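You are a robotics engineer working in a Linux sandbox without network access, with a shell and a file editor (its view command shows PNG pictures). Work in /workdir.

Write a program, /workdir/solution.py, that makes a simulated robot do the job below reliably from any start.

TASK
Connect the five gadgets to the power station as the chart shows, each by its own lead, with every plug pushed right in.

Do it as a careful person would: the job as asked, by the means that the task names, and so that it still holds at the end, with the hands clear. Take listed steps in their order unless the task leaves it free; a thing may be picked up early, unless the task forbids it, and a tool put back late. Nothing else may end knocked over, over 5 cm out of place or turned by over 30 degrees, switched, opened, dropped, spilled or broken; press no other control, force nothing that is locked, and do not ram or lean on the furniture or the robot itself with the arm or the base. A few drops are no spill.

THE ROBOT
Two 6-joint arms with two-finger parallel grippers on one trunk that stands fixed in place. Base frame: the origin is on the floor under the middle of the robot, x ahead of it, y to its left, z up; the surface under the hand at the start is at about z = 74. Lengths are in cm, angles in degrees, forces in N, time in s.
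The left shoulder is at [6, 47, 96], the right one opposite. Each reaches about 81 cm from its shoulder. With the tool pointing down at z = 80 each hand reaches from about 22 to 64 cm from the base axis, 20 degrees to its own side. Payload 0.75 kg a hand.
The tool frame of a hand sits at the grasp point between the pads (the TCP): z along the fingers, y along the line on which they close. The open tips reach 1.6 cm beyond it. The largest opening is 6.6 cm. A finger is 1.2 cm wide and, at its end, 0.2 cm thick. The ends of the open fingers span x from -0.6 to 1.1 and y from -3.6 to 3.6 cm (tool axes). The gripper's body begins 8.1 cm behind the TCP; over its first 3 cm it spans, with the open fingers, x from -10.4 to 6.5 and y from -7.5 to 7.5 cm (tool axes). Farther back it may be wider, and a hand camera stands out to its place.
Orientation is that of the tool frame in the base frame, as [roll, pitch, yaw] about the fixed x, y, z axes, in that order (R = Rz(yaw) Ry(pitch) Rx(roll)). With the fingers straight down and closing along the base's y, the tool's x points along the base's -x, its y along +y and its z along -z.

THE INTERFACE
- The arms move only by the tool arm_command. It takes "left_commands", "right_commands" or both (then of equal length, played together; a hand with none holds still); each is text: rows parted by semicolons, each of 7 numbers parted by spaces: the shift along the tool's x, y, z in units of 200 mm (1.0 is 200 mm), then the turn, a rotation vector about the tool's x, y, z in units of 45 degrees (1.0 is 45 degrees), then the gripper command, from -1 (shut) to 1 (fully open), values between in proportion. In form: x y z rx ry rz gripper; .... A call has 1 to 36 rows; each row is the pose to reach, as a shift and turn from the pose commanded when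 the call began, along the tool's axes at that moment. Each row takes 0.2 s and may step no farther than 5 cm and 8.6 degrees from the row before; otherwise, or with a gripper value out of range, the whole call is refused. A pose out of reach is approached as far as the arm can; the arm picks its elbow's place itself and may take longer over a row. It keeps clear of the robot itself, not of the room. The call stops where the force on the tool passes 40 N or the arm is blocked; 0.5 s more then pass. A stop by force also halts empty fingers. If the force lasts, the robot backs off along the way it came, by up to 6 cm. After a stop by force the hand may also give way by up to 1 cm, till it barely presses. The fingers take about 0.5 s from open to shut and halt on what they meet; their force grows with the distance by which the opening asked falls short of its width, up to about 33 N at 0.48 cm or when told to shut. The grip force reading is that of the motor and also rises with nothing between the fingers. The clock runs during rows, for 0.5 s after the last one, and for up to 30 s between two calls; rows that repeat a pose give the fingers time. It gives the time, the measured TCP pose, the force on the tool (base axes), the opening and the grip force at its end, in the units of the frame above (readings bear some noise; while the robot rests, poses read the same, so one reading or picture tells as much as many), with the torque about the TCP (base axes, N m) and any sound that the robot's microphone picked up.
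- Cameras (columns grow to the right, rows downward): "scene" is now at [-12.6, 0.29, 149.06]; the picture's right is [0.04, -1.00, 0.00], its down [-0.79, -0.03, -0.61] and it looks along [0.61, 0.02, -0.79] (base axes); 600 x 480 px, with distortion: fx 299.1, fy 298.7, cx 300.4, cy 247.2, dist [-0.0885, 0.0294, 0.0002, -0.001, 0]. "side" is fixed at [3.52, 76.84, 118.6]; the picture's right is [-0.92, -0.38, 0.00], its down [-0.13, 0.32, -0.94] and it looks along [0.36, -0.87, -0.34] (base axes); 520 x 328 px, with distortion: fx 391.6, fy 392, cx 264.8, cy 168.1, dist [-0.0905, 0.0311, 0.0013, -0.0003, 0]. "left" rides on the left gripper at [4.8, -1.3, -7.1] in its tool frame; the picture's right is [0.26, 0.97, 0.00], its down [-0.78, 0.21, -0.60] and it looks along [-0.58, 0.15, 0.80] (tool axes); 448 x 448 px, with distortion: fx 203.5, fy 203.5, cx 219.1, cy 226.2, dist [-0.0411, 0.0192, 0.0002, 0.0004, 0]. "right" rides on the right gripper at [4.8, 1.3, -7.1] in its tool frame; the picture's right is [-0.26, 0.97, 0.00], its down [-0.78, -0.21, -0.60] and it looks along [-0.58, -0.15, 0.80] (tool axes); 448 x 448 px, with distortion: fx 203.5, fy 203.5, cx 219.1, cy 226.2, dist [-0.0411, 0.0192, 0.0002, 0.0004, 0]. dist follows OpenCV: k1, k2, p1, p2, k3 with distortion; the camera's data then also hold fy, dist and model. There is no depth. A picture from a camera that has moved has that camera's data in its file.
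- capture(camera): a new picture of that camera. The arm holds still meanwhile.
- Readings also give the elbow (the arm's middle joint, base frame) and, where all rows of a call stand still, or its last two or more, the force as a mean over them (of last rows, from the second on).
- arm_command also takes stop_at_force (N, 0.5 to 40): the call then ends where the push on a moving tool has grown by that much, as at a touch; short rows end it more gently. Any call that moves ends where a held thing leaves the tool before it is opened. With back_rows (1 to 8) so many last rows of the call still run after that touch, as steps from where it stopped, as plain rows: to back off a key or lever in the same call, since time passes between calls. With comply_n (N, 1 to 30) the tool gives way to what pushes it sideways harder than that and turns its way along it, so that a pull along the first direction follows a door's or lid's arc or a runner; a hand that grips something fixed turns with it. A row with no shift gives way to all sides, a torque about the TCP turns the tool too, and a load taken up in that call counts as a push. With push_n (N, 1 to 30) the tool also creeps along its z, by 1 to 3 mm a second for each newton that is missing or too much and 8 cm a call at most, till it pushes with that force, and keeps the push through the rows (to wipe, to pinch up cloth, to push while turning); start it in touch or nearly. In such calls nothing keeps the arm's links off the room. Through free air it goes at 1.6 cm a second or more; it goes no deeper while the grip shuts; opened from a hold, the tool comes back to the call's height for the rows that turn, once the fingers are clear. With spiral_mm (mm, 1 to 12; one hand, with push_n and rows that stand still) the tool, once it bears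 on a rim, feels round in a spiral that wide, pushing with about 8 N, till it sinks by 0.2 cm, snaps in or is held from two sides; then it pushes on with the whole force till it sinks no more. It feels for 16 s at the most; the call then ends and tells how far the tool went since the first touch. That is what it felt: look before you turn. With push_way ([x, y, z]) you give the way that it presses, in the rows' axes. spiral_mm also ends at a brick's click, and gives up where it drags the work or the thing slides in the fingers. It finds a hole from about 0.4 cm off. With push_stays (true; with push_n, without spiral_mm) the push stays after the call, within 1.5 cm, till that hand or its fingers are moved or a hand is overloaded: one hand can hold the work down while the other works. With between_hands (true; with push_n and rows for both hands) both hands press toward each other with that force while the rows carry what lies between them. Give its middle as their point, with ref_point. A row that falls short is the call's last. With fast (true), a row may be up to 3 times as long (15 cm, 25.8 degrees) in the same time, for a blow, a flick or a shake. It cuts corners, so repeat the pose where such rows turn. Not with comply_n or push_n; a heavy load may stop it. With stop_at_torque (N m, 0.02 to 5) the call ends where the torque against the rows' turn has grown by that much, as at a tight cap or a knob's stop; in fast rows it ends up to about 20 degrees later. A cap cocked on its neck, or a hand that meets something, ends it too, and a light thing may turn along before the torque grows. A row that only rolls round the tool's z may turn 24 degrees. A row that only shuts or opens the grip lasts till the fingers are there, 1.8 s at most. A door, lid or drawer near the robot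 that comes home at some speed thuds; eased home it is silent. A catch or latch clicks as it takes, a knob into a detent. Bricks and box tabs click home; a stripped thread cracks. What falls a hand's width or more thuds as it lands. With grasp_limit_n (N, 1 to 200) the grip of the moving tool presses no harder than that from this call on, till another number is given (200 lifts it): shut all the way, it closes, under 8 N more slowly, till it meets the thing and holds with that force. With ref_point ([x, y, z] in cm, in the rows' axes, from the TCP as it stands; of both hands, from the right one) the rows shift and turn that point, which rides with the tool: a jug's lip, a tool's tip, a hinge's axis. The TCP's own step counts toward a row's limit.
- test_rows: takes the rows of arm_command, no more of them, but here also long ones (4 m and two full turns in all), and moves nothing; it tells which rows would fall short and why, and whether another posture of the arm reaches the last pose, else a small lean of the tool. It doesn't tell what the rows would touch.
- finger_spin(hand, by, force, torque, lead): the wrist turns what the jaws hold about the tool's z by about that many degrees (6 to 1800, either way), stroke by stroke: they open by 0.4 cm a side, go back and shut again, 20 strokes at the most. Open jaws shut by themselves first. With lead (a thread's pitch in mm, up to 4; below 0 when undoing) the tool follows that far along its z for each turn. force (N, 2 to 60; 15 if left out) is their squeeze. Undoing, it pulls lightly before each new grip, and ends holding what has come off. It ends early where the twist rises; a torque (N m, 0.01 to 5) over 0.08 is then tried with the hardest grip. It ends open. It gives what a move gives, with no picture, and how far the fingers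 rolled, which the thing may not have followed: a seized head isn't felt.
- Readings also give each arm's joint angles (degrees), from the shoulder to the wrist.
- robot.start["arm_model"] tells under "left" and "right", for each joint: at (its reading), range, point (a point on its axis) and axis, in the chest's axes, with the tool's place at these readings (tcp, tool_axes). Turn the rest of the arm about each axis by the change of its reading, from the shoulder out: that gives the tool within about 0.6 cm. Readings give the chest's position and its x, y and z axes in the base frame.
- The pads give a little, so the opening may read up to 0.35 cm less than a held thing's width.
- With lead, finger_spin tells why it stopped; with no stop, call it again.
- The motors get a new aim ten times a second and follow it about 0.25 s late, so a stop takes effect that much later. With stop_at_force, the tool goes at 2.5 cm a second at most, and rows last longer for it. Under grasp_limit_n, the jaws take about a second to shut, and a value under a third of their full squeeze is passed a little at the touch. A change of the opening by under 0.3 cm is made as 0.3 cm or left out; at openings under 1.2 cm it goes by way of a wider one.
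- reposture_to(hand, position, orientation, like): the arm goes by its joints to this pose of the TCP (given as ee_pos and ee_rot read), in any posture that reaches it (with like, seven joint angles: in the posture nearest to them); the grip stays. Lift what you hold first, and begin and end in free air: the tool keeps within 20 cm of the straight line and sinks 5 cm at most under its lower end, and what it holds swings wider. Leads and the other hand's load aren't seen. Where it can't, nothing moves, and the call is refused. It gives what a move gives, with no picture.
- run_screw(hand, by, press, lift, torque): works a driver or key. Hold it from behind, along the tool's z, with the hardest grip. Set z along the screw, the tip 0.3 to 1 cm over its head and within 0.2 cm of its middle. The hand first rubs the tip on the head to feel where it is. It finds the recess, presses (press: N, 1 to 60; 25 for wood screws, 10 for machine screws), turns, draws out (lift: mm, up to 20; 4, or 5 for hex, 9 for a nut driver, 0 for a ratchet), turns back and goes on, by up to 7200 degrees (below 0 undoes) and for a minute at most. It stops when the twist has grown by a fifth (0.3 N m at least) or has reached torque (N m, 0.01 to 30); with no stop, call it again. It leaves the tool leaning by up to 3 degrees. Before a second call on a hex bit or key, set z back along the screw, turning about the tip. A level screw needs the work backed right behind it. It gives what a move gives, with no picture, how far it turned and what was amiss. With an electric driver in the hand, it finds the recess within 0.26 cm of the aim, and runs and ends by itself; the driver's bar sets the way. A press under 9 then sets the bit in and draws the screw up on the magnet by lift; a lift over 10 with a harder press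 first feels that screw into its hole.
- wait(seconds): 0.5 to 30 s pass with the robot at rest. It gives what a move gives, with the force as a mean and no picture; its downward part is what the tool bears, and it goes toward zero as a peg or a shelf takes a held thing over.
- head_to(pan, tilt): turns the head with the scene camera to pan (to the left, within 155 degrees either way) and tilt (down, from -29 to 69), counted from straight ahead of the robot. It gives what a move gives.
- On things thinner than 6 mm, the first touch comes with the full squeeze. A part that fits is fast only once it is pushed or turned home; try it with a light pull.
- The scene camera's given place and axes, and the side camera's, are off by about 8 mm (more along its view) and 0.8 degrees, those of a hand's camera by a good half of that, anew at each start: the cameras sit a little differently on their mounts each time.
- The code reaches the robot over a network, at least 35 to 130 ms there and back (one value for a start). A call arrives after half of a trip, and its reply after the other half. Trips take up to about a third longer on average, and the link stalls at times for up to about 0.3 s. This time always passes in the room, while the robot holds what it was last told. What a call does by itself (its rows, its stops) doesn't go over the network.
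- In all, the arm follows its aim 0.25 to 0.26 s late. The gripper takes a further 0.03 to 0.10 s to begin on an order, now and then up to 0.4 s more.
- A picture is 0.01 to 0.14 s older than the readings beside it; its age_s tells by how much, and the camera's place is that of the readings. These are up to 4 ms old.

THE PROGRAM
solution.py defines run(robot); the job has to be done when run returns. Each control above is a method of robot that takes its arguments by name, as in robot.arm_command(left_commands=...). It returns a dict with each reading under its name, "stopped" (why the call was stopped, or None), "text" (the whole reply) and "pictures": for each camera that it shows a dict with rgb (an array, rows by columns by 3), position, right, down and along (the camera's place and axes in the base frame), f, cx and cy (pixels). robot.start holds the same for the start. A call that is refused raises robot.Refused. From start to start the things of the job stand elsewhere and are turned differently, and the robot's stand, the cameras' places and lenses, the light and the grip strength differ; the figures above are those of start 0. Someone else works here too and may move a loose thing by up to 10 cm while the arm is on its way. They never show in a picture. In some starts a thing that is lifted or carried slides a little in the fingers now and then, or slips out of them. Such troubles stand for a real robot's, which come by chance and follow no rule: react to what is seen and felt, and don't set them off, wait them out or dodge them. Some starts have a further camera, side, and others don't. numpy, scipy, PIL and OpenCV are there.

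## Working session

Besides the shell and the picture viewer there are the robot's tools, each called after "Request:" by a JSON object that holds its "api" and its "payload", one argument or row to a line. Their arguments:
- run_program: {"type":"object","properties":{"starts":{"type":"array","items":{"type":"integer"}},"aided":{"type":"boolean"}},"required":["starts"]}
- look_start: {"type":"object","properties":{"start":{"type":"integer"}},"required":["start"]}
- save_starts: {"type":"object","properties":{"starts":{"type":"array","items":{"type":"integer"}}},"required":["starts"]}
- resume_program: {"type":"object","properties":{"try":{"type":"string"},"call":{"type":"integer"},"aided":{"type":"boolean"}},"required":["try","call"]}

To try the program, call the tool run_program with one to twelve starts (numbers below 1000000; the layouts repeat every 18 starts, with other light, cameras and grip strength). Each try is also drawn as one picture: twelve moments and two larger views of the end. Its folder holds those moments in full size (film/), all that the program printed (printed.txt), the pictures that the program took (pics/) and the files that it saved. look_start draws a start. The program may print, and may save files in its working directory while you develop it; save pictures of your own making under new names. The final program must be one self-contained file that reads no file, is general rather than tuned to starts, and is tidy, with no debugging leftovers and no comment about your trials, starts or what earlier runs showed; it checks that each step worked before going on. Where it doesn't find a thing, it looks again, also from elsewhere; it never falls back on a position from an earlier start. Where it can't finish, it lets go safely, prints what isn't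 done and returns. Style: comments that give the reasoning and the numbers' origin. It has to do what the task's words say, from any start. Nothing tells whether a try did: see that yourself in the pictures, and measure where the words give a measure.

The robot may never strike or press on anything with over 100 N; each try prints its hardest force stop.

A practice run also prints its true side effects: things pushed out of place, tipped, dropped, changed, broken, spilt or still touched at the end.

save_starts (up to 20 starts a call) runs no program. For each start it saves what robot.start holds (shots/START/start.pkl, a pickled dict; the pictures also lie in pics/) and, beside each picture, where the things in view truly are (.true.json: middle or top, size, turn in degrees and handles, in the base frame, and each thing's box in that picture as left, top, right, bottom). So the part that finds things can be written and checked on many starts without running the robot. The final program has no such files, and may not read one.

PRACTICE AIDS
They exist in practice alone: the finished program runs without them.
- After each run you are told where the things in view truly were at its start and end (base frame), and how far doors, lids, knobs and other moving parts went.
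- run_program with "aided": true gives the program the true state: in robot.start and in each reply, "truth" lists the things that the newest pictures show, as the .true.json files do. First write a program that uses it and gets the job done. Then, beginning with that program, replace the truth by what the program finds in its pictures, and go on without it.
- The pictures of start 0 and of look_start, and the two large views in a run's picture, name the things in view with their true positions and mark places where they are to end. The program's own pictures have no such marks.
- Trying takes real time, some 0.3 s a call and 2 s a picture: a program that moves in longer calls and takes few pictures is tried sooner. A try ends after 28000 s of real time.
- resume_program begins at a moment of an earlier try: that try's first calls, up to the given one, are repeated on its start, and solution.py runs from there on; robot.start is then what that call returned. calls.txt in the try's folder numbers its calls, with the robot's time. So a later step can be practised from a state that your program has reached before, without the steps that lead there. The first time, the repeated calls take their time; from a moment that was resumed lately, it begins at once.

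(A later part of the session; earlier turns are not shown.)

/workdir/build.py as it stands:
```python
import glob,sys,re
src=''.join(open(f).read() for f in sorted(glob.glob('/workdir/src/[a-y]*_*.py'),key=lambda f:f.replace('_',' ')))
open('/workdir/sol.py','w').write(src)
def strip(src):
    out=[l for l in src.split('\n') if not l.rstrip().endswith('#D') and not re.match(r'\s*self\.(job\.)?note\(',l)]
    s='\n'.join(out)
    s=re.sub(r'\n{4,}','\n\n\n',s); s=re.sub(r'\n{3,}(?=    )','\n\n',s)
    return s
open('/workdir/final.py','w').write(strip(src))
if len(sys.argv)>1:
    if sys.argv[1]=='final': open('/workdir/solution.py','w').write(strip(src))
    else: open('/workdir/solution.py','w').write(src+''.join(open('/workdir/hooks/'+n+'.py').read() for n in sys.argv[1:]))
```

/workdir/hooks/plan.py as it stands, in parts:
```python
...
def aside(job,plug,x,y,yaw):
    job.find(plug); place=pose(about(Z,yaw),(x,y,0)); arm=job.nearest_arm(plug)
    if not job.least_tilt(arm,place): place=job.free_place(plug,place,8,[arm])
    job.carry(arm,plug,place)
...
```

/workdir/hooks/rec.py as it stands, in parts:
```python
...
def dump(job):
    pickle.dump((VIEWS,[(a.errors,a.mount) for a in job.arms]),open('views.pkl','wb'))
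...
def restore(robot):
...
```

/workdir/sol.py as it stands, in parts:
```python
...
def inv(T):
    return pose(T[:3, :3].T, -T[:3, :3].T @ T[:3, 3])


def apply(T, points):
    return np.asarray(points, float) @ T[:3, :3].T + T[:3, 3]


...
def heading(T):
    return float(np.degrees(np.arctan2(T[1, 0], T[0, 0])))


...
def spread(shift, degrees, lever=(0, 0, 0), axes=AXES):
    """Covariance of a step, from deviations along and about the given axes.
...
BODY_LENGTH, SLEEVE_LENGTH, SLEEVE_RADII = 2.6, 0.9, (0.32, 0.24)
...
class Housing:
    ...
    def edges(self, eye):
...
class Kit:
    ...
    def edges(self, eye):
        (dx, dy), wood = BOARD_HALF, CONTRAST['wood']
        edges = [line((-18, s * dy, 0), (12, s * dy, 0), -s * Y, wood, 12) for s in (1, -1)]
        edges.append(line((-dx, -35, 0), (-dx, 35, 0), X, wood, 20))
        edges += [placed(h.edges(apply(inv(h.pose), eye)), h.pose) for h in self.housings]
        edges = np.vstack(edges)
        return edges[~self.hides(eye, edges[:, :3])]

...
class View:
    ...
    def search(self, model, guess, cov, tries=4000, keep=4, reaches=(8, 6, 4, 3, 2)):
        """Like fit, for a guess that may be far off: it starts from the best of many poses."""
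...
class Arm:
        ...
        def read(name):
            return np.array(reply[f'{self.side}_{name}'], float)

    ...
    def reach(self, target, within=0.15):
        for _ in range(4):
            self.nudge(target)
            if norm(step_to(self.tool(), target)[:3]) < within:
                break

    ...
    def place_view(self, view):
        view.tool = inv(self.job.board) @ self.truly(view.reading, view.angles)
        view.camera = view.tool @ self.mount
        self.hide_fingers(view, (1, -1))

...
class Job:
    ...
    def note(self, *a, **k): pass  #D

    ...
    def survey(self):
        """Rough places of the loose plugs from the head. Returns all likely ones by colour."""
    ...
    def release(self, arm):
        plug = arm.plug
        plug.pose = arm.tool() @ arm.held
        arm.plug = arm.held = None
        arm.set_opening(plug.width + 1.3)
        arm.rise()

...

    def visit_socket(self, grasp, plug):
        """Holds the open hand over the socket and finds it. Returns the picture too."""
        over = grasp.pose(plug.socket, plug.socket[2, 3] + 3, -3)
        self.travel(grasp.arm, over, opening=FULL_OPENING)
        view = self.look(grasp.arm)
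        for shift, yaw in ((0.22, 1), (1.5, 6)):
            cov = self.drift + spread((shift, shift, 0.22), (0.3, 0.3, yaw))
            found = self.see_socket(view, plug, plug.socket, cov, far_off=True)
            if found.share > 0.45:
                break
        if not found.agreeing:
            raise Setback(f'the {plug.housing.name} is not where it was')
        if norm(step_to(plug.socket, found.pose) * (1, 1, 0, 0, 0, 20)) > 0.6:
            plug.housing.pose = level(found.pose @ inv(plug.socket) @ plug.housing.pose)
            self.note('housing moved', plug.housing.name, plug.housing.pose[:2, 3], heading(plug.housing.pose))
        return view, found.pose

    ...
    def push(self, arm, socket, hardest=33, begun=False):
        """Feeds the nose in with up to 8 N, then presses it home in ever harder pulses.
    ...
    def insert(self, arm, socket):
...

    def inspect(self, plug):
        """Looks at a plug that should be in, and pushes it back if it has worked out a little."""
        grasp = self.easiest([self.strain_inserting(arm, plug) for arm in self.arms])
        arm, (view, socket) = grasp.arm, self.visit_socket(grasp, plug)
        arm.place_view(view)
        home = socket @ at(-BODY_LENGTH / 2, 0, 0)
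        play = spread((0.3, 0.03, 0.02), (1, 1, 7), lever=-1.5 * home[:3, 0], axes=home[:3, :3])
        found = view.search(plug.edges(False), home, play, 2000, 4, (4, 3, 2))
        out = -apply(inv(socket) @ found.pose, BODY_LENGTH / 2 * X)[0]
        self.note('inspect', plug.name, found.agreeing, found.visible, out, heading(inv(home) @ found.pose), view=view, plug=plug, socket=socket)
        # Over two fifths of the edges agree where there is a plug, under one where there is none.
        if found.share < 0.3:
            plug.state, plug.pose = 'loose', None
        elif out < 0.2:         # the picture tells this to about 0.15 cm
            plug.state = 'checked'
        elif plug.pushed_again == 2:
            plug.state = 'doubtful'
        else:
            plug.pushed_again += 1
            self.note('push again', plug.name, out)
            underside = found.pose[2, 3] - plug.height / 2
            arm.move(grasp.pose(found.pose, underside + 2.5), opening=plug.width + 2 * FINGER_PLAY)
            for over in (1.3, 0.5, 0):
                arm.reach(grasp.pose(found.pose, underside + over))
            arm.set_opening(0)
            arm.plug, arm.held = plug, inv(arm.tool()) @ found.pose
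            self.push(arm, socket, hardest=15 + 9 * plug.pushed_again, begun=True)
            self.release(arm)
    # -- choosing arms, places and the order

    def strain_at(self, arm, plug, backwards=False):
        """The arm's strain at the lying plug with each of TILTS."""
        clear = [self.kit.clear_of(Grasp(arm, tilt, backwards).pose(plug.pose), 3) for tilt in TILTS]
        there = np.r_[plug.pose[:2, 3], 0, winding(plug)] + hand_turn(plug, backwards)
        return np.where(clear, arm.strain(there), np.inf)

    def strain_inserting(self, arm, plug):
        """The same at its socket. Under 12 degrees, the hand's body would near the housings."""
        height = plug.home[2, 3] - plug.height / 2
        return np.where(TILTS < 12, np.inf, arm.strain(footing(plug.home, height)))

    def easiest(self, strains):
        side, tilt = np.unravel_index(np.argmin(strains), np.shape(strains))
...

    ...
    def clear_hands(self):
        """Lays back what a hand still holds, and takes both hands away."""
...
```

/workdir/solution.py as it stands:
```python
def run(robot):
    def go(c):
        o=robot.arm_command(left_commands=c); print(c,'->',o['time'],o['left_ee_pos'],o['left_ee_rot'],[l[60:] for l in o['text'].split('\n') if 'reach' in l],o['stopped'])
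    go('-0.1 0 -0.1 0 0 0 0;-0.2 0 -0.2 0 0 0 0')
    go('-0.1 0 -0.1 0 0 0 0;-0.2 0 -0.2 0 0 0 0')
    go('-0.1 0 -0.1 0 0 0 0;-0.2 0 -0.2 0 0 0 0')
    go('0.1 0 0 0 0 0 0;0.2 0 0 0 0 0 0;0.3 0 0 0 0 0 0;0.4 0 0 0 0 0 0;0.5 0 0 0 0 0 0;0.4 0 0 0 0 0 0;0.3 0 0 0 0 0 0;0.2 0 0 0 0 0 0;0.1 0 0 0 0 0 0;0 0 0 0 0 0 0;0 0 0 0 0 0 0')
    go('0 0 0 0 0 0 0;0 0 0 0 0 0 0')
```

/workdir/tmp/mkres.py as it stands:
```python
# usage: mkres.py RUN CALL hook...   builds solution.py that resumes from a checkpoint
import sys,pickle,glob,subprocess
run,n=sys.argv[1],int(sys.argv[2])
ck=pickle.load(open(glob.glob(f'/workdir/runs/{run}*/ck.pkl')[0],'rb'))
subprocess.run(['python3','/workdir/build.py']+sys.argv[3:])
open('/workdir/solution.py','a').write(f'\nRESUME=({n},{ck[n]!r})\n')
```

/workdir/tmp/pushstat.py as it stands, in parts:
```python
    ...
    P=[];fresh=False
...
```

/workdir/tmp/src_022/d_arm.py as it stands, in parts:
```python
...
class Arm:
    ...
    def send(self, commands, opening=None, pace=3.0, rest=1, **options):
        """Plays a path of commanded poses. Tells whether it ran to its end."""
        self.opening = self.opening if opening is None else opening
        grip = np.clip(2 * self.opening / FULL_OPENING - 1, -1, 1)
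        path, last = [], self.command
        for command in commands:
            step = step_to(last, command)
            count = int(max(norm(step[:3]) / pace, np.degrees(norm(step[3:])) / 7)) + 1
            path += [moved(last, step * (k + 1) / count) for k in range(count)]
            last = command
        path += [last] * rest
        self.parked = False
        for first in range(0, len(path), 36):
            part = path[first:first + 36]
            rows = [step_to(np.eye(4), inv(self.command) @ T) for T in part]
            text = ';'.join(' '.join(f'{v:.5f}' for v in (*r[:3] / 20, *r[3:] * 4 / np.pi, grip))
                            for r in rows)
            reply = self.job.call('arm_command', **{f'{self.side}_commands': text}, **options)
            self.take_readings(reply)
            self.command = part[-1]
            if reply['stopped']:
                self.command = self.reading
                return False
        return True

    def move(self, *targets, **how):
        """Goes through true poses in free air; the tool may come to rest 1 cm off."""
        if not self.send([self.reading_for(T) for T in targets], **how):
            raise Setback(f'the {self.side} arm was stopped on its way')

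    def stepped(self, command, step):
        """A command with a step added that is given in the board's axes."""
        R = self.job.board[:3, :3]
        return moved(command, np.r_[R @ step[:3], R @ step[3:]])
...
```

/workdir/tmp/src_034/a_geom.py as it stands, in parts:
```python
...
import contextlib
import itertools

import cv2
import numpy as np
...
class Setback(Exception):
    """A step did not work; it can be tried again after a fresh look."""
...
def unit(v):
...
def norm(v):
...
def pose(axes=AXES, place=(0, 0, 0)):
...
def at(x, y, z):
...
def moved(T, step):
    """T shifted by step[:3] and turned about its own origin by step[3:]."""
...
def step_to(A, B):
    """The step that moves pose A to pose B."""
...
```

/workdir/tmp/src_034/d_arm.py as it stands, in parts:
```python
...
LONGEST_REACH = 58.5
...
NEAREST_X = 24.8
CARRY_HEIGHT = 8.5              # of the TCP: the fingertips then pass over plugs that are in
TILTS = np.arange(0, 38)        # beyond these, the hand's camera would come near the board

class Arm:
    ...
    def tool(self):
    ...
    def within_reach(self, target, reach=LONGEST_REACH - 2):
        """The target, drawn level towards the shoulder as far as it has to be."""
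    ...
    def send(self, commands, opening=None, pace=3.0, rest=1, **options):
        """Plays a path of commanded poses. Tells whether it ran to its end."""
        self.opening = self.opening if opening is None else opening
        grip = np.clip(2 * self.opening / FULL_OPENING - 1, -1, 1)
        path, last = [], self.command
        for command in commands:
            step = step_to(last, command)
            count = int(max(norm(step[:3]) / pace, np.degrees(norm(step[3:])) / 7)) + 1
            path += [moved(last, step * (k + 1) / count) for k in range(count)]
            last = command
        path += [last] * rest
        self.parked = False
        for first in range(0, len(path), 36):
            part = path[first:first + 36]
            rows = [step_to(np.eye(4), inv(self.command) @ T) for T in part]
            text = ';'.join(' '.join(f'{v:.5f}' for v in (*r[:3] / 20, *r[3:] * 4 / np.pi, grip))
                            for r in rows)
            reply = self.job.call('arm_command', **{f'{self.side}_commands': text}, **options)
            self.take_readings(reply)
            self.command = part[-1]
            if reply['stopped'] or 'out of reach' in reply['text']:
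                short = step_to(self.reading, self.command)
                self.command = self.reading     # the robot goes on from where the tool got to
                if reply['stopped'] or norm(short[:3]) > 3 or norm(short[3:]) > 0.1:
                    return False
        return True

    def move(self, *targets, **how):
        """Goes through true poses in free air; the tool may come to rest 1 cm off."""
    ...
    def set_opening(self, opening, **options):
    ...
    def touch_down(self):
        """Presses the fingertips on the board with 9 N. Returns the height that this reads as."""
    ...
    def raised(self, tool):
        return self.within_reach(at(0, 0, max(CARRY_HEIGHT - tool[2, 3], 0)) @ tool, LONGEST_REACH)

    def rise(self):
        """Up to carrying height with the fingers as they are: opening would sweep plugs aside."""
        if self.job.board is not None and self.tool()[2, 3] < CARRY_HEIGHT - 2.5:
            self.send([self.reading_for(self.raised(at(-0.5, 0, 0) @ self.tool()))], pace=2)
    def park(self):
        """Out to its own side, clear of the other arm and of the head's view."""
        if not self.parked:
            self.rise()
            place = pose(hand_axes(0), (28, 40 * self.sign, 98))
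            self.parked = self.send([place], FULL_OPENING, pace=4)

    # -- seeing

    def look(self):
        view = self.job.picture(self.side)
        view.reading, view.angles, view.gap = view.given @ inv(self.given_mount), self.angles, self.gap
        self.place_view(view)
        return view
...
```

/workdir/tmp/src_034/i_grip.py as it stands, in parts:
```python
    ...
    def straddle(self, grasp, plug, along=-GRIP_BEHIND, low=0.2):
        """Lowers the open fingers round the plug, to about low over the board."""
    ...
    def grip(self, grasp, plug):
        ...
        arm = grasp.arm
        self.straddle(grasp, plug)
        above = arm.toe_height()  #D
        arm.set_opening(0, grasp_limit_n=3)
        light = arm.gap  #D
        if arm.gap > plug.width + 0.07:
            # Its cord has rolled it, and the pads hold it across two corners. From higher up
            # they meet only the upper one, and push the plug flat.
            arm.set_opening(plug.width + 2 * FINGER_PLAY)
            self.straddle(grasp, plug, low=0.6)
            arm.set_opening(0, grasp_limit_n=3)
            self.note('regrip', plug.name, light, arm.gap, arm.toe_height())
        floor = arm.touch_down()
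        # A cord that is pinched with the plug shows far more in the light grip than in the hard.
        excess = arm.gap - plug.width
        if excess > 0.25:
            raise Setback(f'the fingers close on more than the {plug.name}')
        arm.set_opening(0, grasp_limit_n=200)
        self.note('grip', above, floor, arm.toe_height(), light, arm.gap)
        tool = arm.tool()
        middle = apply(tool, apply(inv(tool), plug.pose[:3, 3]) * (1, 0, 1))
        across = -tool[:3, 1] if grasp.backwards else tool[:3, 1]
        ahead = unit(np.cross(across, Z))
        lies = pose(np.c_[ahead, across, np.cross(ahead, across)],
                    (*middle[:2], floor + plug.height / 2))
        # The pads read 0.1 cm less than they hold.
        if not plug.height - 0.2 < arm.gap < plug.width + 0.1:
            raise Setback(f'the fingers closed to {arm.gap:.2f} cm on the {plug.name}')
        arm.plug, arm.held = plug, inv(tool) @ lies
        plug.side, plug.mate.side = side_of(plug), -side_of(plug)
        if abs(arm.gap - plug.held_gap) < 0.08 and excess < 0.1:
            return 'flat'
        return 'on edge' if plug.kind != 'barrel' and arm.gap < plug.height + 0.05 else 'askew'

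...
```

```bash
cd /workdir && cat runs/034_start3612/log.txt | awk -F'[][]' '$2>=612 && $2<=830' | grep -v "nudge\|housing\|board\|patch" | cut -c1-150 | grep -v "push [0246] "; python3 tmp/pushstat.py 034 | tail -30
```

```text
[614] CK {}
[617] overview 262 354
[617] survey whf -15,1 -75 | puf -9,-13 -77
[619] spot
[619] direct white small plug left 17 0.51
[622] socket 61 71 [-0.08 -0.05 -0.01 -0.08  0.22  0.54] [0.03 0.02 0.02]
[626] floor [-2.5  -0.02] -0.09 -0.09
[629] spot
[629] cords white small plug 1.01
[632] low 41 49 [ 0.07 -0.04  0.05  0.06  1.03  0.24]
[639] grip 0.08 0.09 0.08 1.27 1.18
[641] held 23 23 31 0.24 [-0.08 -0.19 -0.    0.04 -0.    0.18]
[645] socket 16 19 [-0.04 -0.07 -0.06  0.01 -0.04  0.64] [0.07 0.03 0.02]
[645] held 19 18 32 1.33 [ 0.    0.02  0.   -0.   -0.02  0.04]
[647] socket 14 17 [-0.05 -0.06 -0.06  0.05  0.    0.56] [0.06 0.03 0.02]
[647] held 18 21 29 1.49 [ 0.    0.02  0.    0.   -0.01 -0.05]
[649] socket 13 16 [-0.06 -0.05 -0.06  0.06  0.03  0.55] [0.05 0.03 0.02]
[649] held 16 20 29 2.05 [ 0.    0.03  0.   -0.   -0.02  0.03]
[655] aim white small plug 0 -0.06 [14.29 20.    2.11] 1.18
[660] push 8 [ 0.36 -0.25 -0.18] [ 0.17 -0.22  0.17]
[661] push 15 [ 0.37 -0.25 -0.19] [ 0.27 -0.21  0.2 ]
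[662] push 18 [ 0.38 -0.19 -0.3 ] [0.08 0.08 0.15]
[664] result white small plug missed
[670] socket 17 20 [ 0.05 -0.08 -0.05  0.01 -0.07  0.62] [0.07 0.03 0.02]
[670] held 18 20 32 1.5 [ 0.    0.03  0.   -0.   -0.01  0.01]
[672] socket 14 17 [ 0.06 -0.1  -0.04 -0.   -0.07  0.57] [0.06 0.03 0.02]
[672] held 15 18 29 2.12 [ 0.    0.03  0.   -0.   -0.02 -0.08]
[674] socket 13 16 [ 0.03 -0.07 -0.08  0.    0.09  0.66] [0.05 0.03 0.02]
[674] held 15 20 29 2.93 [ 0.    0.03  0.   -0.   -0.02  0.  ]
[680] aim white small plug 0 0.08 [14.38 19.98  2.11] 1.18
[685] push 8 [ 0.31 -0.1   0.02] [ 0.18 -0.31 -0.32]
[686] push 15 [ 0.31 -0.12 -0.  ] [ 0.19 -0.21 -0.52]
[687] push 18 [ 0.31 -0.14 -0.04] [ 0.08 -0.22 -0.05]
[689] result white small plug missed
[695] socket 16 19 [ 0.1  -0.06 -0.05  0.03 -0.06  0.72] [0.07 0.03 0.02]
[695] held 13 22 32 4.36 [ 0.    0.03  0.   -0.   -0.01 -0.03]
[697] socket 13 16 [ 0.09 -0.05 -0.05  0.03 -0.01  0.71] [0.06 0.03 0.03]
[697] held 15 21 29 5.66 [-0.    0.03  0.   -0.   -0.01 -0.11]
[699] socket 12 15 [ 0.07 -0.04 -0.05  0.07  0.02  0.68] [0.05 0.03 0.02]
[699] held 18 21 29 6.0 [-0.    0.02  0.   -0.   -0.01 -0.06]
[705] aim white small plug 0 -0.2 [14.42 20.01  2.11] 1.18
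[710] push 8 [ 0.3  -0.04 -0.02] [-0.01 -0.12  0.05]
[711] STOP stopped in row 4 (left hand): the force on the tool passed its limit at 40 N (the readings are from after the stop); the commanded pose is 
[711] stop 15 [ 0.25 -0.06 -0.02]
[712] push 15 [ 0.27 -0.06 -0.03] [-0.11 -0.03  0.23]
[713] STOP stopped in row 3 (left hand): the force on the tool passed its limit at 40 N (the readings are from after the stop); the commanded pose is 
[713] stop 18 [ 0.26 -0.09 -0.04]
[714] push 18 [ 0.28 -0.1  -0.06] [-0.21 -0.03  0.4 ]
[716] result white small plug missed
[722] socket 17 20 [ 0.15 -0.07 -0.06  0.02 -0.09  0.78] [0.07 0.03 0.02]
[722] held 15 21 32 3.68 [ 0.    0.03  0.   -0.   -0.01 -0.03]
[724] socket 13 16 [ 0.14 -0.02 -0.06  0.08 -0.07  0.79] [0.06 0.03 0.02]
[724] held 20 22 29 4.84 [ 0.    0.03  0.   -0.   -0.01  0.  ]
[726] socket 12 15 [ 0.13 -0.   -0.06  0.11 -0.03  0.82] [0.05 0.03 0.02]
[726] held 16 22 29 5.05 [-0.    0.02  0.   -0.01 -0.01 -0.01]
[732] aim white small plug 0.14 -0.06 [14.48 20.05  2.11] 1.18
[737] push 8 [ 0.27 -0.06  0.03] [ 0.18 -0.31 -0.16]
[738] push 15 [ 0.27 -0.07  0.02] [ 0.28 -0.21 -0.52]
[739] push 18 [ 0.27 -0.09 -0.03] [ 0.18 -0.12 -0.15]
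[741] result white small plug missed
[747] socket 17 20 [ 0.21 -0.03 -0.06  0.02 -0.06  0.85] [0.07 0.03 0.02]
[747] held 14 20 32 3.13 [ 0.    0.03  0.   -0.   -0.01 -0.03]
[749] socket 13 16 [ 0.18 -0.   -0.07  0.06 -0.03  0.89] [0.06 0.03 0.02]
[749] held 18 22 29 4.25 [-0.    0.03  0.   -0.   -0.01 -0.07]
[751] socket 13 16 [ 0.14  0.03 -0.08  0.11  0.08  0.92] [0.05 0.03 0.02]
[751] held 18 24 29 4.94 [-0.    0.03  0.   -0.   -0.02  0.03]
[757] aim white small plug -0.14 -0.06 [14.49 20.08  2.11] 1.18
[762] push 8 [ 0.27 -0.01 -0.07] [-0.1  -0.22 -0.23]
[763] STOP stopped in row 3 (left hand): the force on the tool passed its limit at 40 N (the readings are from after the stop); the commanded pose is 
[763] stop 15 [ 0.25 -0.04 -0.07]
[764] push 15 [ 0.28 -0.05 -0.09] [-0.01 -0.12 -0.2 ]
[765] push 18 [ 0.26 -0.06 -0.13] [-0.11 -0.12  0.17]
[767] result white small plug missed
[770] Setback the white small plug did not go into its socket
[777] CK {}
[779] overview 254 354
[779] survey whf -16,1 -108 | puf -9,-13 -77
[781] spot
[781] direct white small plug left 18 0.59
[784] socket 65 74 [ 0.06  0.08 -0.01  0.04  0.29  0.37] [0.03 0.01 0.02]
[788] floor [-2.5  -0.02] -0.08 -0.07
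[791] spot
[791] cords white small plug 1.04
[794] low 39 49 [ 0.07  0.08  0.04  0.38  1.11 -0.03]
[801] grip 0.28 0.09 0.09 1.29 1.19
[803] held 22 21 31 0.19 [-0.16 -0.26 -0.01  0.01 -0.01  0.25]
[807] socket 17 20 [ 0.11  0.06 -0.05  0.01 -0.02  0.4 ] [0.07 0.03 0.02]
[807] held 16 17 32 3.78 [ 0.01  0.01  0.    0.   -0.02  0.28]
[809] socket 15 18 [ 0.11  0.06 -0.06 -0.02  0.04  0.41] [0.06 0.03 0.02]
[809] held 17 19 29 2.43 [ 0.01  0.01  0.    0.   -0.01  0.18]
[811] socket 13 16 [ 0.13  0.07 -0.03  0.04 -0.08  0.38] [0.05 0.03 0.02]
[811] held 16 18 29 2.74 [ 0.01  0.02  0.    0.   -0.01  0.09]
[818] aim white small plug 0 -0.06 [14.48 20.12  2.12] 1.19
[823] push 8 [ 0.23  0.02 -0.12] [ 0.18 -0.22  0.02]
[824] push 15 [ 0.39  0.05 -0.06] [ 0.28 -0.02 -0.25]
[825] STOP stopped in row 3 (left hand): the force on the tool passed its limit at 40 N (the readings are from after the stop); the commanded pose is 
[825] heard: snap
[825] push 18 [0.64 0.09 0.06] [ 0.27 -0.12 -0.16]
[827] result white small plug home
[829] CK {}
    0.26 [(15, 0.07), (18, 0.12), (21, 0.15), (24, 0.48)] 0343602 466
    0.45 [(15, 0.14), (18, 0.18), (21, 0.55)] 0343614 373
    0.56 [(15, 0.16), (18, 0.55)] 0343609 398
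    0.57 [(15, 0.1), (18, 0.13), (21, 0.51)] 0343614 173
    0.59 [(15, 0.14), (18, 0.61)] 0343609 176
    0.59 [(15, 0.25), (18, 0.64)] 0343601 402
wide 50 first pct [-0.01  0.05  0.19  0.34  0.53  0.65] snap force [(18, 32), (21, 16), (24, 1), (27, 1)]
    -0.01 [(15, 0.04), (18, 0.28), (21, 0.46), (24, 0.44), (27, 0.82)] 0343612 590
    0.05 [(15, 0.27), (18, 0.73)] 0343602 625
    0.12 [(15, 0.23), (18, 0.61)] 0343600 516
    0.16 [(15, 0.21), (18, 0.45), (21, 0.68)] 0343615 556
    0.18 [(15, 0.18), (18, 0.69)] 0343606 151
    0.19 [(15, 0.15), (18, 0.27), (21, 0.69)] 0343611 324
flat 30 first pct [0.19 0.21 0.31 0.44 0.58 0.66] snap force [(15, 7), (18, 21), (21, 2)]
    0.19 [(15, 0.17), (18, 0.53)] 0343615 628
    0.23 [(15, 0.16), (18, 0.41)] 0343612 827
    0.3 [(15, 0.17), (18, 0.5)] 0343600 589
    0.31 [(15, 0.11), (18, 0.45)] 0343615 500
    0.32 [(15, 0.17), (18, 0.52)] 0343612 877
    0.34 [(15, 0.1), (18, 0.45)] 0343609 756
barrel missed 0.03 [] 0343602 363
barrel missed -0.04 [] 0343602 386
barrel missed -0.1 [] 0343602 414
barrel missed -0.12 [] 0343602 438
wide missed 0.15 [(15, 0.0), (18, 0.01)] 0343611 425
flat missed 0.36 [(15, 0.01), (18, 0.02)] 0343612 664
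flat missed 0.31 [(15, 0.0), (18, 0.0)] 0343612 689
flat missed 0.3 [(15, -0.03), (18, -0.02)] 0343612 716
flat missed 0.27 [(15, 0.0), (18, 0.0)] 0343612 741
flat missed 0.27 [(15, 0.01), (18, -0.01)] 0343612 767
```

```bash
cd /workdir && cat > tmp/e1.py <<'E'
import sys; sys.path.insert(0,'tmp'); from ed import sub
sub('a_geom.py','import itertools\n','import itertools\nimport re\n')
sub('d_arm.py','''CARRY_HEIGHT = 8.5              # of the TCP: the fingertips then pass over plugs that are in
''','''# Heights of the TCP on its way. A held plug passes just over those that are in, so as to lift
# little cord; open fingers pass over a twisted cord too, which can curl up 7 cm high.
CARRY_HEIGHT, EMPTY_HEIGHT = 8.5, 13.0
''')
sub('d_arm.py','''            if reply['stopped'] or 'out of reach' in reply['text']:
                short = step_to(self.reading, self.command)
                self.command = self.reading     # the robot goes on from where the tool got to
                if reply['stopped'] or norm(short[:3]) > 3 or norm(short[3:]) > 0.1:
                    return False
        return True
''','''            if reply['stopped']:
                self.command = self.reading     # the robot goes on from where the tool got to
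                return False
            short = re.search(r'\\(row (\\d+):.*?short by ([\\d.]+) cm and ([\\d.]+) deg', reply['text'])
            if short:       # it ends with that row, and goes on from the nearest pose in reach
                asked = part[int(short[1]) - 1]
                back = unit(step_to(asked, self.reading).reshape(2, 3))
                back *= [[float(short[2])], [np.radians(float(short[3]))]]
                self.command = moved(asked, back.ravel())
                missing = step_to(self.command, path[-1])
                return norm(missing[:3]) < 3 and norm(missing[3:]) < 0.1
        return True
''')
sub('d_arm.py','''        return self.within_reach(at(0, 0, max(CARRY_HEIGHT - tool[2, 3], 0)) @ tool, LONGEST_REACH)

    def rise(self):
        """Up to carrying height with the fingers as they are: opening would sweep plugs aside."""
''','''        height = CARRY_HEIGHT if self.plug else EMPTY_HEIGHT
        return self.within_reach(at(0, 0, max(height - tool[2, 3], 0)) @ tool, LONGEST_REACH)

    def rise(self):
        """Straight up with the fingers as they are: opening would sweep plugs aside."""
''')
sub('d_arm.py','''            self.parked = self.send([place], FULL_OPENING, pace=4)
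''','''            self.parked = self.send([place], FULL_OPENING, pace=4)
            # Sag and friction leave up to 1 cm and 2 degrees. More means that the robot's own
            # command is no longer the one kept here.
            off = step_to(self.command, self.reading)
            self.job.note('park', self.side, off * (1, 1, 1, 57, 57, 57))
            if self.parked and (norm(off[:3]) > 1.6 or norm(off[3:]) > np.radians(3.5)):
                self.command = self.reading
''')
sub('i_grip.py','''            arm.set_opening(plug.width + 2 * FINGER_PLAY)
            self.straddle(grasp, plug, low=0.6)
''','''            arm.set_opening(plug.width + 2 * FINGER_PLAY)
            arm.move(grasp.pose(plug.pose, 6))      # the way down takes up the shoulder's slack
            self.straddle(grasp, plug, low=0.6)
''')
sub('i_grip.py','''        floor = arm.touch_down()
        # A cord''','''        if arm.gap < plug.height - 0.2:         # the pads read 0.1 cm less than they hold
            raise Setback(f'the fingers missed the {plug.name}')
        floor = arm.touch_down()
        # A cord''')
sub('i_grip.py','''        # The pads read 0.1 cm less than they hold.
''','')
E
python3 tmp/e1.py; grep -n "Lays back" -A14 src/k_plan.py | head -5; grep -h "inspect" runs/03[34]*/log.txt | awk '{print $3,$4,$6/$7,$8,$9}' | python3 -c "
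import sys,numpy as np,collections
D=collections.defaultdict(list)
for l in sys.stdin:
    a=l.split(); D[a[0]+' '+a[1]].append([float(x) for x in a[2:]])
np.set_printoptions(precision=2,suppress=True,linewidth=170)
for k,v in D.items():
    v=np.array(v); print(k,len(v),'share',np.percentile(v[:,0],[0,10,50]),'out',np.sort(v[:,1])[[0,1,len(v)//2,-3,-2,-1]],'yaw',np.sort(v[:,2])[[0,1,len(v)//2,-2,-1]])
"
```

```text
106:        """Lays back what a hand still holds, and takes both hands away."""
107-        for arm in self.arms:
108-            if arm.plug and arm.plug.state == 'loose' and arm.gap > arm.plug.height - 0.2:
109-                with contextlib.suppress(Setback, self.robot.Refused):
110-                    self.put_down(arm, arm.plug.pose)
red wide 22 share [0.67 0.69 0.83] out [-0.01  0.01  0.05  0.11  0.14  0.2 ] yaw [-0.7  -0.56 -0.    3.4   5.27]
red small 24 share [0.62 0.67 0.81] out [-0.13 -0.08 -0.    0.13  0.25  0.34] yaw [-4.4  -4.23 -2.84 -0.05  0.35]
yellow wide 24 share [0.53 0.59 0.65] out [-0.1  -0.05  0.06  0.17  0.22  0.31] yaw [-5.32 -5.27 -2.29 -0.1   0.03]
yellow small 22 share [0.76 0.79 0.87] out [-0.12 -0.11 -0.06 -0.01 -0.    0.  ] yaw [-1.73 -1.63  0.06  5.95  7.05]
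black wide 22 share [0.59 0.67 0.76] out [-0.05 -0.04  0.03  0.08  0.08  0.13] yaw [-0.11 -0.02  0.7   5.78  6.3 ]
black small 22 share [0.36 0.48 0.61] out [-0.05 -0.05  0.01  0.1   0.15  0.15] yaw [-3.18 -3.18 -2.18 -1.46 -1.09]
white wide 26 share [0.44 0.55 0.75] out [0.04 0.04 0.09 0.35 0.4  0.44] yaw [-18.29 -17.18  -2.28  -0.07   0.2 ]
white small 22 share [0.63 0.67 0.86] out [-0.07 -0.06  0.01  0.07  0.1   0.12] yaw [-3.27 -1.63 -0.1   1.44  3.31]
purple wide 22 share [0.49 0.57 0.64] out [-0.1  -0.07  0.03  0.07  0.11  0.11] yaw [-2.47 -1.55  0.13  0.95  2.54]
purple small 22 share [0.69 0.72 0.84] out [-0.15 -0.15 -0.09 -0.04 -0.04  0.01] yaw [-2.73 -2.29 -1.42 -0.91 -0.71]
```

```bash
cd /workdir && cat > tmp/e2.py <<'E'
import sys; sys.path.insert(0,'tmp'); from ed import sub
s=open('src/j_insert.py').read()
i=s.index('    def inspect(self, plug):')
s=s[:i]+'''    def inspect(self, plug):
        """Looks at a plug that should be in, and pushes it back if it has worked out a little."""
        grasp = self.easiest([self.strain_inserting(arm, plug) for arm in self.arms])
        for short in (3, 1.6):      # a doubtful look is repeated from more nearly above
            view, socket = self.visit_socket(grasp, plug, short)
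            grasp.arm.place_view(view)
            home = socket @ at(-BODY_LENGTH / 2, 0, 0)
            play = spread((0.3, 0.03, 0.02), (1, 1, 7), lever=-1.5 * home[:3, 0], axes=home[:3, :3])
            found = view.search(plug.edges(False), home, play, 2000, 4, (4, 3, 2))
            out = -apply(inv(socket) @ found.pose, BODY_LENGTH / 2 * X)[0]
            self.note('inspect', plug.name, found.agreeing, found.visible, out, heading(inv(home) @ found.pose), view=view, plug=plug, socket=socket)
            # Over a third of the edges agree where there is a plug, under a fifth where there
            # is none. The picture tells the depth to about 0.15 cm.
            if found.share > 0.3 and out < 0.2:
                plug.state = 'checked'
                return
        if found.share <= 0.3:
            plug.state, plug.pose = 'loose', None
        elif plug.pushed_again == 2:
            plug.state = 'doubtful'
        else:
            self.push_again(grasp, plug, socket, out)

    def push_again(self, grasp, plug, socket, out):
        """Grips in line with the socket, which sets a skewed plug straight, and presses."""
        arm, there = grasp.arm, socket @ at(-BODY_LENGTH / 2 - out, 0, 0)
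        plug.pushed_again += 1
        self.note('push again', plug.name, out)
        underside = there[2, 3] - plug.height / 2
        # Half the room between two ports' plugs on either side.
        arm.move(grasp.pose(there, underside + 2.5), opening=plug.width + 2.1)
        for over in (1.3, 0.5, 0):
            arm.reach(grasp.pose(there, underside + over))
        arm.set_opening(0)
        arm.plug, arm.held = plug, inv(arm.tool()) @ there
        self.push(arm, socket, hardest=9 + 9 * plug.pushed_again, begun=True)
        self.release(arm)

'''
open('src/j_insert.py','w').write(s)
sub('j_insert.py','''    def visit_socket(self, grasp, plug):
        """Holds the open hand over the socket and finds it. Returns the picture too."""
        over = grasp.pose(plug.socket, plug.socket[2, 3] + 3, -3)''','''    def visit_socket(self, grasp, plug, short=3):
        """Holds the open hand so far short of the socket and finds it. Returns the picture too."""
        over = grasp.pose(plug.socket, plug.socket[2, 3] + 3, -short)''')
E
python3 tmp/e2.py; python3 build.py; python3 tmp/names.py sol.py; grep -n CK runs/034_start3614/log.txt | tail -4;  grep -n CK runs/034_start3602/log.txt | tail -8; python3 tmp/mkres.py 034_start3614 702 rec main
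```

```text
unused local first in corner_arcs
unused local dy in edges
unused local side in plug_edges
unused local view in spot_plugs
unused local loop in outside
unused local cleared in lead_order
unused local paper in names
unused local z in names
unused local v in insert
unused local swung in carry
unused globals {'run'}
attrs never read set()
self.* never set {'checkpoint'}
long lines [853, 1816]
720:[702] CK {}
776:[750] CK {}
817:[785] CK {}
829:[790] CK {}
649:[649] CK {}
687:[686] CK {}
742:[739] CK {}
796:[793] CK {}
851:[845] CK {}
897:[888] CK {}
935:[920] CK {}
947:[925] CK {}
```

Request:
{"api": "resume_program", "payload": {
  "try": "034_start3614",
  "call": 702
}}

```text
start 3614: the program ran to its end; ended at 1046 s after 30 calls; force stops 5, the hardest at 40 N; side effects: none; picture: runs/040_start3614/film.png
truly, at the start (base frame, cm): red charging lead middle [28.4, -15.5, 75.1]; red wide plug middle [39.9, -12.7, 75.3], turned -91.0 degrees; red small plug middle [39.8, -18.5, 75.5], turned -91.0 degrees; yellow charging lead middle [28.9, 25.0, 75.1]; yellow wide plug middle [40.3, 27.8, 75.3], turned -91.0 degrees; yellow small plug middle [40.2, 22.0, 75.3], turned -91.0 degrees; black charging lead middle [28.8, 11.5, 75.1]; black wide plug middle [40.2, 14.3, 75.3], turned -91.0 degrees; black small plug middle [40.1, 8.5, 75.5], turned -91.0 degrees; white charging lead middle [28.3, -29.0, 75.1]; white wide plug middle [39.7, -26.2, 75.3], turned -91.0 degrees; white small plug middle [39.5, -32.0, 75.3], turned -91.0 degrees; purple charging lead middle [28.6, -2.0, 75.1]; purple wide plug middle [40.0, 0.8, 75.3], turned -91.0 degrees; purple small plug middle [39.8, -5.0, 75.3], turned -91.0 degrees; charging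 board middle [39.1, -2.1, 76.0], turned -91.0 degrees
truly, at the end (base frame, cm): red charging lead middle [38.8, -4.4, 76.0]; red wide plug middle [46.1, 8.4, 78.1], turned -90.0 degrees; red small plug middle [50.7, -15.2, 77.1], turned -92.0 degrees; yellow charging lead middle [41.7, 17.2, 76.4]; yellow wide plug middle [46.0, 4.6, 78.1], turned -91.0 degrees; yellow small plug middle [51.6, 28.2, 77.1], turned -90.0 degrees; black charging lead middle [38.8, -12.6, 76.1]; black wide plug middle [46.0, 0.8, 78.1], turned -90.0 degrees; black small plug middle [50.1, -24.8, 77.1], turned -92.0 degrees; white charging lead middle [40.6, 9.1, 77.8]; white wide plug middle [45.9, -3.0, 78.1], turned -91.0 degrees; white small plug middle [52.5, 17.7, 77.1], turned -90.0 degrees; purple charging lead middle [37.5, -20.7, 76.1]; purple wide plug middle [45.9, -6.8, 78.1], turned -91.0 degrees; purple small plug middle [46.5, -34.2, 77.1], turned -91.0 degrees; battery pack middle [52.9, -34.3, 76.9], turned -91.0 degrees

real 27 sim 1045.5 calls 732 home 10
```

```bash
cd /workdir && cat > hooks/again.py <<'E'

def run(robot):
    job=restore(robot)[0]
    job.survey()
    for p in job.plugs:
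        grasp = job.easiest([job.strain_inserting(arm, p) for arm in job.arms])
        view,socket=job.visit_socket(grasp,p,1.6)
        job.push_again(grasp,p,socket,0.25)
    job.survey()
    for p in job.plugs: job.inspect(p)
    job.clear_hands(); dump(job); print([p.state for p in job.plugs])
E
python3 tmp/mkres.py 034_start3614 702 rec again; grep "inspect\|park" runs/040_start3614/log.txt
```

```text
[704] park right [ 0.46  0.15 -0.03  0.9  -0.2   0.3 ]
[708] inspect red wide plug 46 51 0.06 0.32
[709] park left [ 0.32 -0.12 -0.42 -0.5   0.   -0.3 ]
[711] inspect red small plug 27 42 0.14 -2.43
[712] park right [ 0.11  0.   -0.24  1.09 -0.7   0.01]
[714] inspect yellow wide plug 32 51 0.04 -3.51
[716] inspect yellow small plug 42 50 -0.05 0.04
[718] inspect black wide plug 40 51 -0.02 0.42
[719] park left [ 0.39  0.07 -0.66 -0.5   0.   -0.1 ]
[721] inspect black small plug 17 42 0.03 -3.26
[723] inspect white wide plug 23 45 0.14 -0.91
[724] park right [-0.08 -0.06 -0.02  1.09 -0.5   0.1 ]
[726] inspect white small plug 40 44 0.01 0.01
[727] park left [ 0.16  0.03 -1.01 -0.7   0.1   0.1 ]
[729] inspect purple wide plug 30 53 0.06 0.46
[731] inspect purple small plug 40 51 -0.03 -1.98
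[732] park right [ 0.   -0.2  -0.22  0.99  0.    0.2 ]
```

Request:
{"api": "resume_program", "payload": {
  "try": "034_start3614",
  "call": 702
}}

```text
start 3614: the program ran to its end; ended at 1355 s after 263 calls; force stops 3, the hardest at 40 N; side effects: none; picture: runs/041_start3614/film.png
truly, at the start (base frame, cm): red charging lead middle [28.4, -15.5, 75.1]; red wide plug middle [39.9, -12.7, 75.3], turned -91.0 degrees; red small plug middle [39.8, -18.5, 75.5], turned -91.0 degrees; yellow charging lead middle [28.9, 25.0, 75.1]; yellow wide plug middle [40.3, 27.8, 75.3], turned -91.0 degrees; yellow small plug middle [40.2, 22.0, 75.3], turned -91.0 degrees; black charging lead middle [28.8, 11.5, 75.1]; black wide plug middle [40.2, 14.3, 75.3], turned -91.0 degrees; black small plug middle [40.1, 8.5, 75.5], turned -91.0 degrees; white charging lead middle [28.3, -29.0, 75.1]; white wide plug middle [39.7, -26.2, 75.3], turned -91.0 degrees; white small plug middle [39.5, -32.0, 75.3], turned -91.0 degrees; purple charging lead middle [28.6, -2.0, 75.1]; purple wide plug middle [40.0, 0.8, 75.3], turned -91.0 degrees; purple small plug middle [39.8, -5.0, 75.3], turned -91.0 degrees; charging board middle [39.1, -2.1, 76.0], turned -91.0 degrees
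truly, at the end (base frame, cm): red charging lead middle [39.1, -4.5, 76.0]; red wide plug middle [46.3, 8.3, 78.0], turned -90.0 degrees; red small plug middle [50.9, -15.4, 77.1], turned -90.0 degrees; yellow charging lead middle [41.9, 17.2, 76.4]; yellow wide plug middle [46.2, 4.6, 78.1], turned -91.0 degrees; yellow small plug middle [51.8, 28.2, 77.1], turned -90.0 degrees; black charging lead middle [39.0, -12.6, 76.1]; black wide plug middle [46.2, 0.8, 78.0], turned -90.0 degrees; black small plug middle [50.3, -24.7, 77.1], turned -91.0 degrees; white charging lead middle [41.0, 9.1, 77.8]; white wide plug middle [46.1, -3.0, 78.0], turned -91.0 degrees; white small plug middle [52.7, 17.6, 77.1], turned -90.0 degrees; purple charging lead middle [37.7, -20.9, 76.1]; purple wide plug middle [46.1, -6.9, 78.1], turned -87.0 degrees; purple small plug middle [46.7, -34.2, 77.1], turned -91.0 degrees; battery pack middle [53.1, -34.3, 76.9], turned -91.0 degrees
[708] push again red wide plug 0.25
[726] result red wide plug stuck
[731] push again red small plug 0.25
[752] result red small plug stuck
[757] push again yellow wide plug 0.25
[778] result yellow wide plug stuck
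[782] push again yellow small plug 0.25
[801] result yellow small plug stuck
[805] push again black wide plug 0.25
[821] result black wide plug stuck
[826] push again black small plug 0.25
[841] result black small plug stuck
[845] push again white wide plug 0.25
[865] result white wide plug stuck
[870] push again white small plug 0.25
[888] result white small plug stuck
[893] push again purple wide plug 0.25
[913] result purple wide plug stuck
[917] push again purple small plug 0.25
[934] result purple small plug stuck
['checked', 'checked', 'checked', 'checked', 'checked', 'checked', 'checked', 'checked', 'checked', 'checked']
```

```bash
cd /workdir && grep "inspect" runs/041_start3614/log.txt; python3 tmp/mkres.py 034_start3602 649 rec main
```

```text
[941] inspect red wide plug 43 52 0.07 0.98
[944] inspect red small plug 28 42 0.18 -0.76
[947] inspect yellow wide plug 25 52 0.03 -0.42
[949] inspect yellow small plug 40 50 -0.05 -0.54
[951] inspect black wide plug 33 51 0.01 0.67
[954] inspect black small plug 17 42 0.06 -2.02
[956] inspect white wide plug 23 44 0.16 -0.81
[959] inspect white small plug 35 44 0.01 -0.21
[962] inspect purple wide plug 28 52 0.07 2.72
[964] inspect purple small plug 41 51 -0.01 -2.55
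```

Request:
{"api": "resume_program", "payload": {
  "try": "034_start3602",
  "call": 649
}}

```text
start 3602: the program ran to its end; ended at 1124 s after 181 calls; force stops 6, the hardest at 40 N; side effects: none; picture: runs/042_start3602/film.png
truly, at the start (base frame, cm): red charging lead middle [27.2, -20.5, 75.1]; red wide plug middle [38.6, -17.6, 75.3], turned -90.0 degrees; red small plug middle [38.6, -23.4, 75.5], turned -90.0 degrees; yellow charging lead middle [27.2, 20.0, 75.1]; yellow wide plug middle [38.6, 22.9, 75.3], turned -90.0 degrees; yellow small plug middle [38.5, 17.1, 75.3], turned -90.0 degrees; black charging lead middle [27.2, 6.5, 75.1]; black wide plug middle [38.6, 9.4, 75.3], turned -90.0 degrees; black small plug middle [38.6, 3.6, 75.5], turned -90.0 degrees; white charging lead middle [27.2, -34.0, 75.1]; white wide plug middle [38.6, -31.1, 75.3], turned -90.0 degrees; white small plug middle [38.5, -36.9, 75.3], turned -90.0 degrees; purple charging lead middle [27.2, -7.0, 75.1]; purple wide plug middle [38.6, -4.1, 75.3], turned -90.0 degrees; purple small plug middle [38.5, -9.9, 75.3], turned -90.0 degrees; alarm clock middle [54.4, 13.0, 78.8], turned -90.0 degrees
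truly, at the end (base frame, cm): red charging lead middle [37.5, -9.3, 76.0]; red wide plug middle [44.6, 3.5, 78.1], turned -89.0 degrees; red small plug middle [49.6, -19.9, 77.1], turned -91.0 degrees; yellow charging lead middle [40.1, 12.3, 76.4]; yellow wide plug middle [44.6, -0.2, 78.1], turned -91.0 degrees; yellow small plug middle [50.0, 23.5, 77.1], turned -89.0 degrees; black charging lead middle [37.5, -17.6, 76.1]; black wide plug middle [44.6, -4.1, 78.1], turned -89.0 degrees; black small plug middle [48.9, -29.6, 77.1], turned -91.0 degrees; white charging lead middle [39.0, 4.5, 77.8]; white wide plug middle [44.6, -7.8, 78.1], turned -93.0 degrees; white small plug middle [51.0, 13.0, 77.1], turned -90.0 degrees; purple charging lead middle [36.4, -25.6, 76.1]; purple wide plug middle [44.6, -11.7, 78.1], turned -89.0 degrees; purple small plug middle [45.5, -39.0, 77.1], turned -90.0 degrees; battery pack middle [52.0, -39.0, 76.9], turned -90.0 degrees
ws pw ps
real 207 sim 1124.1 calls 830 home 10
```

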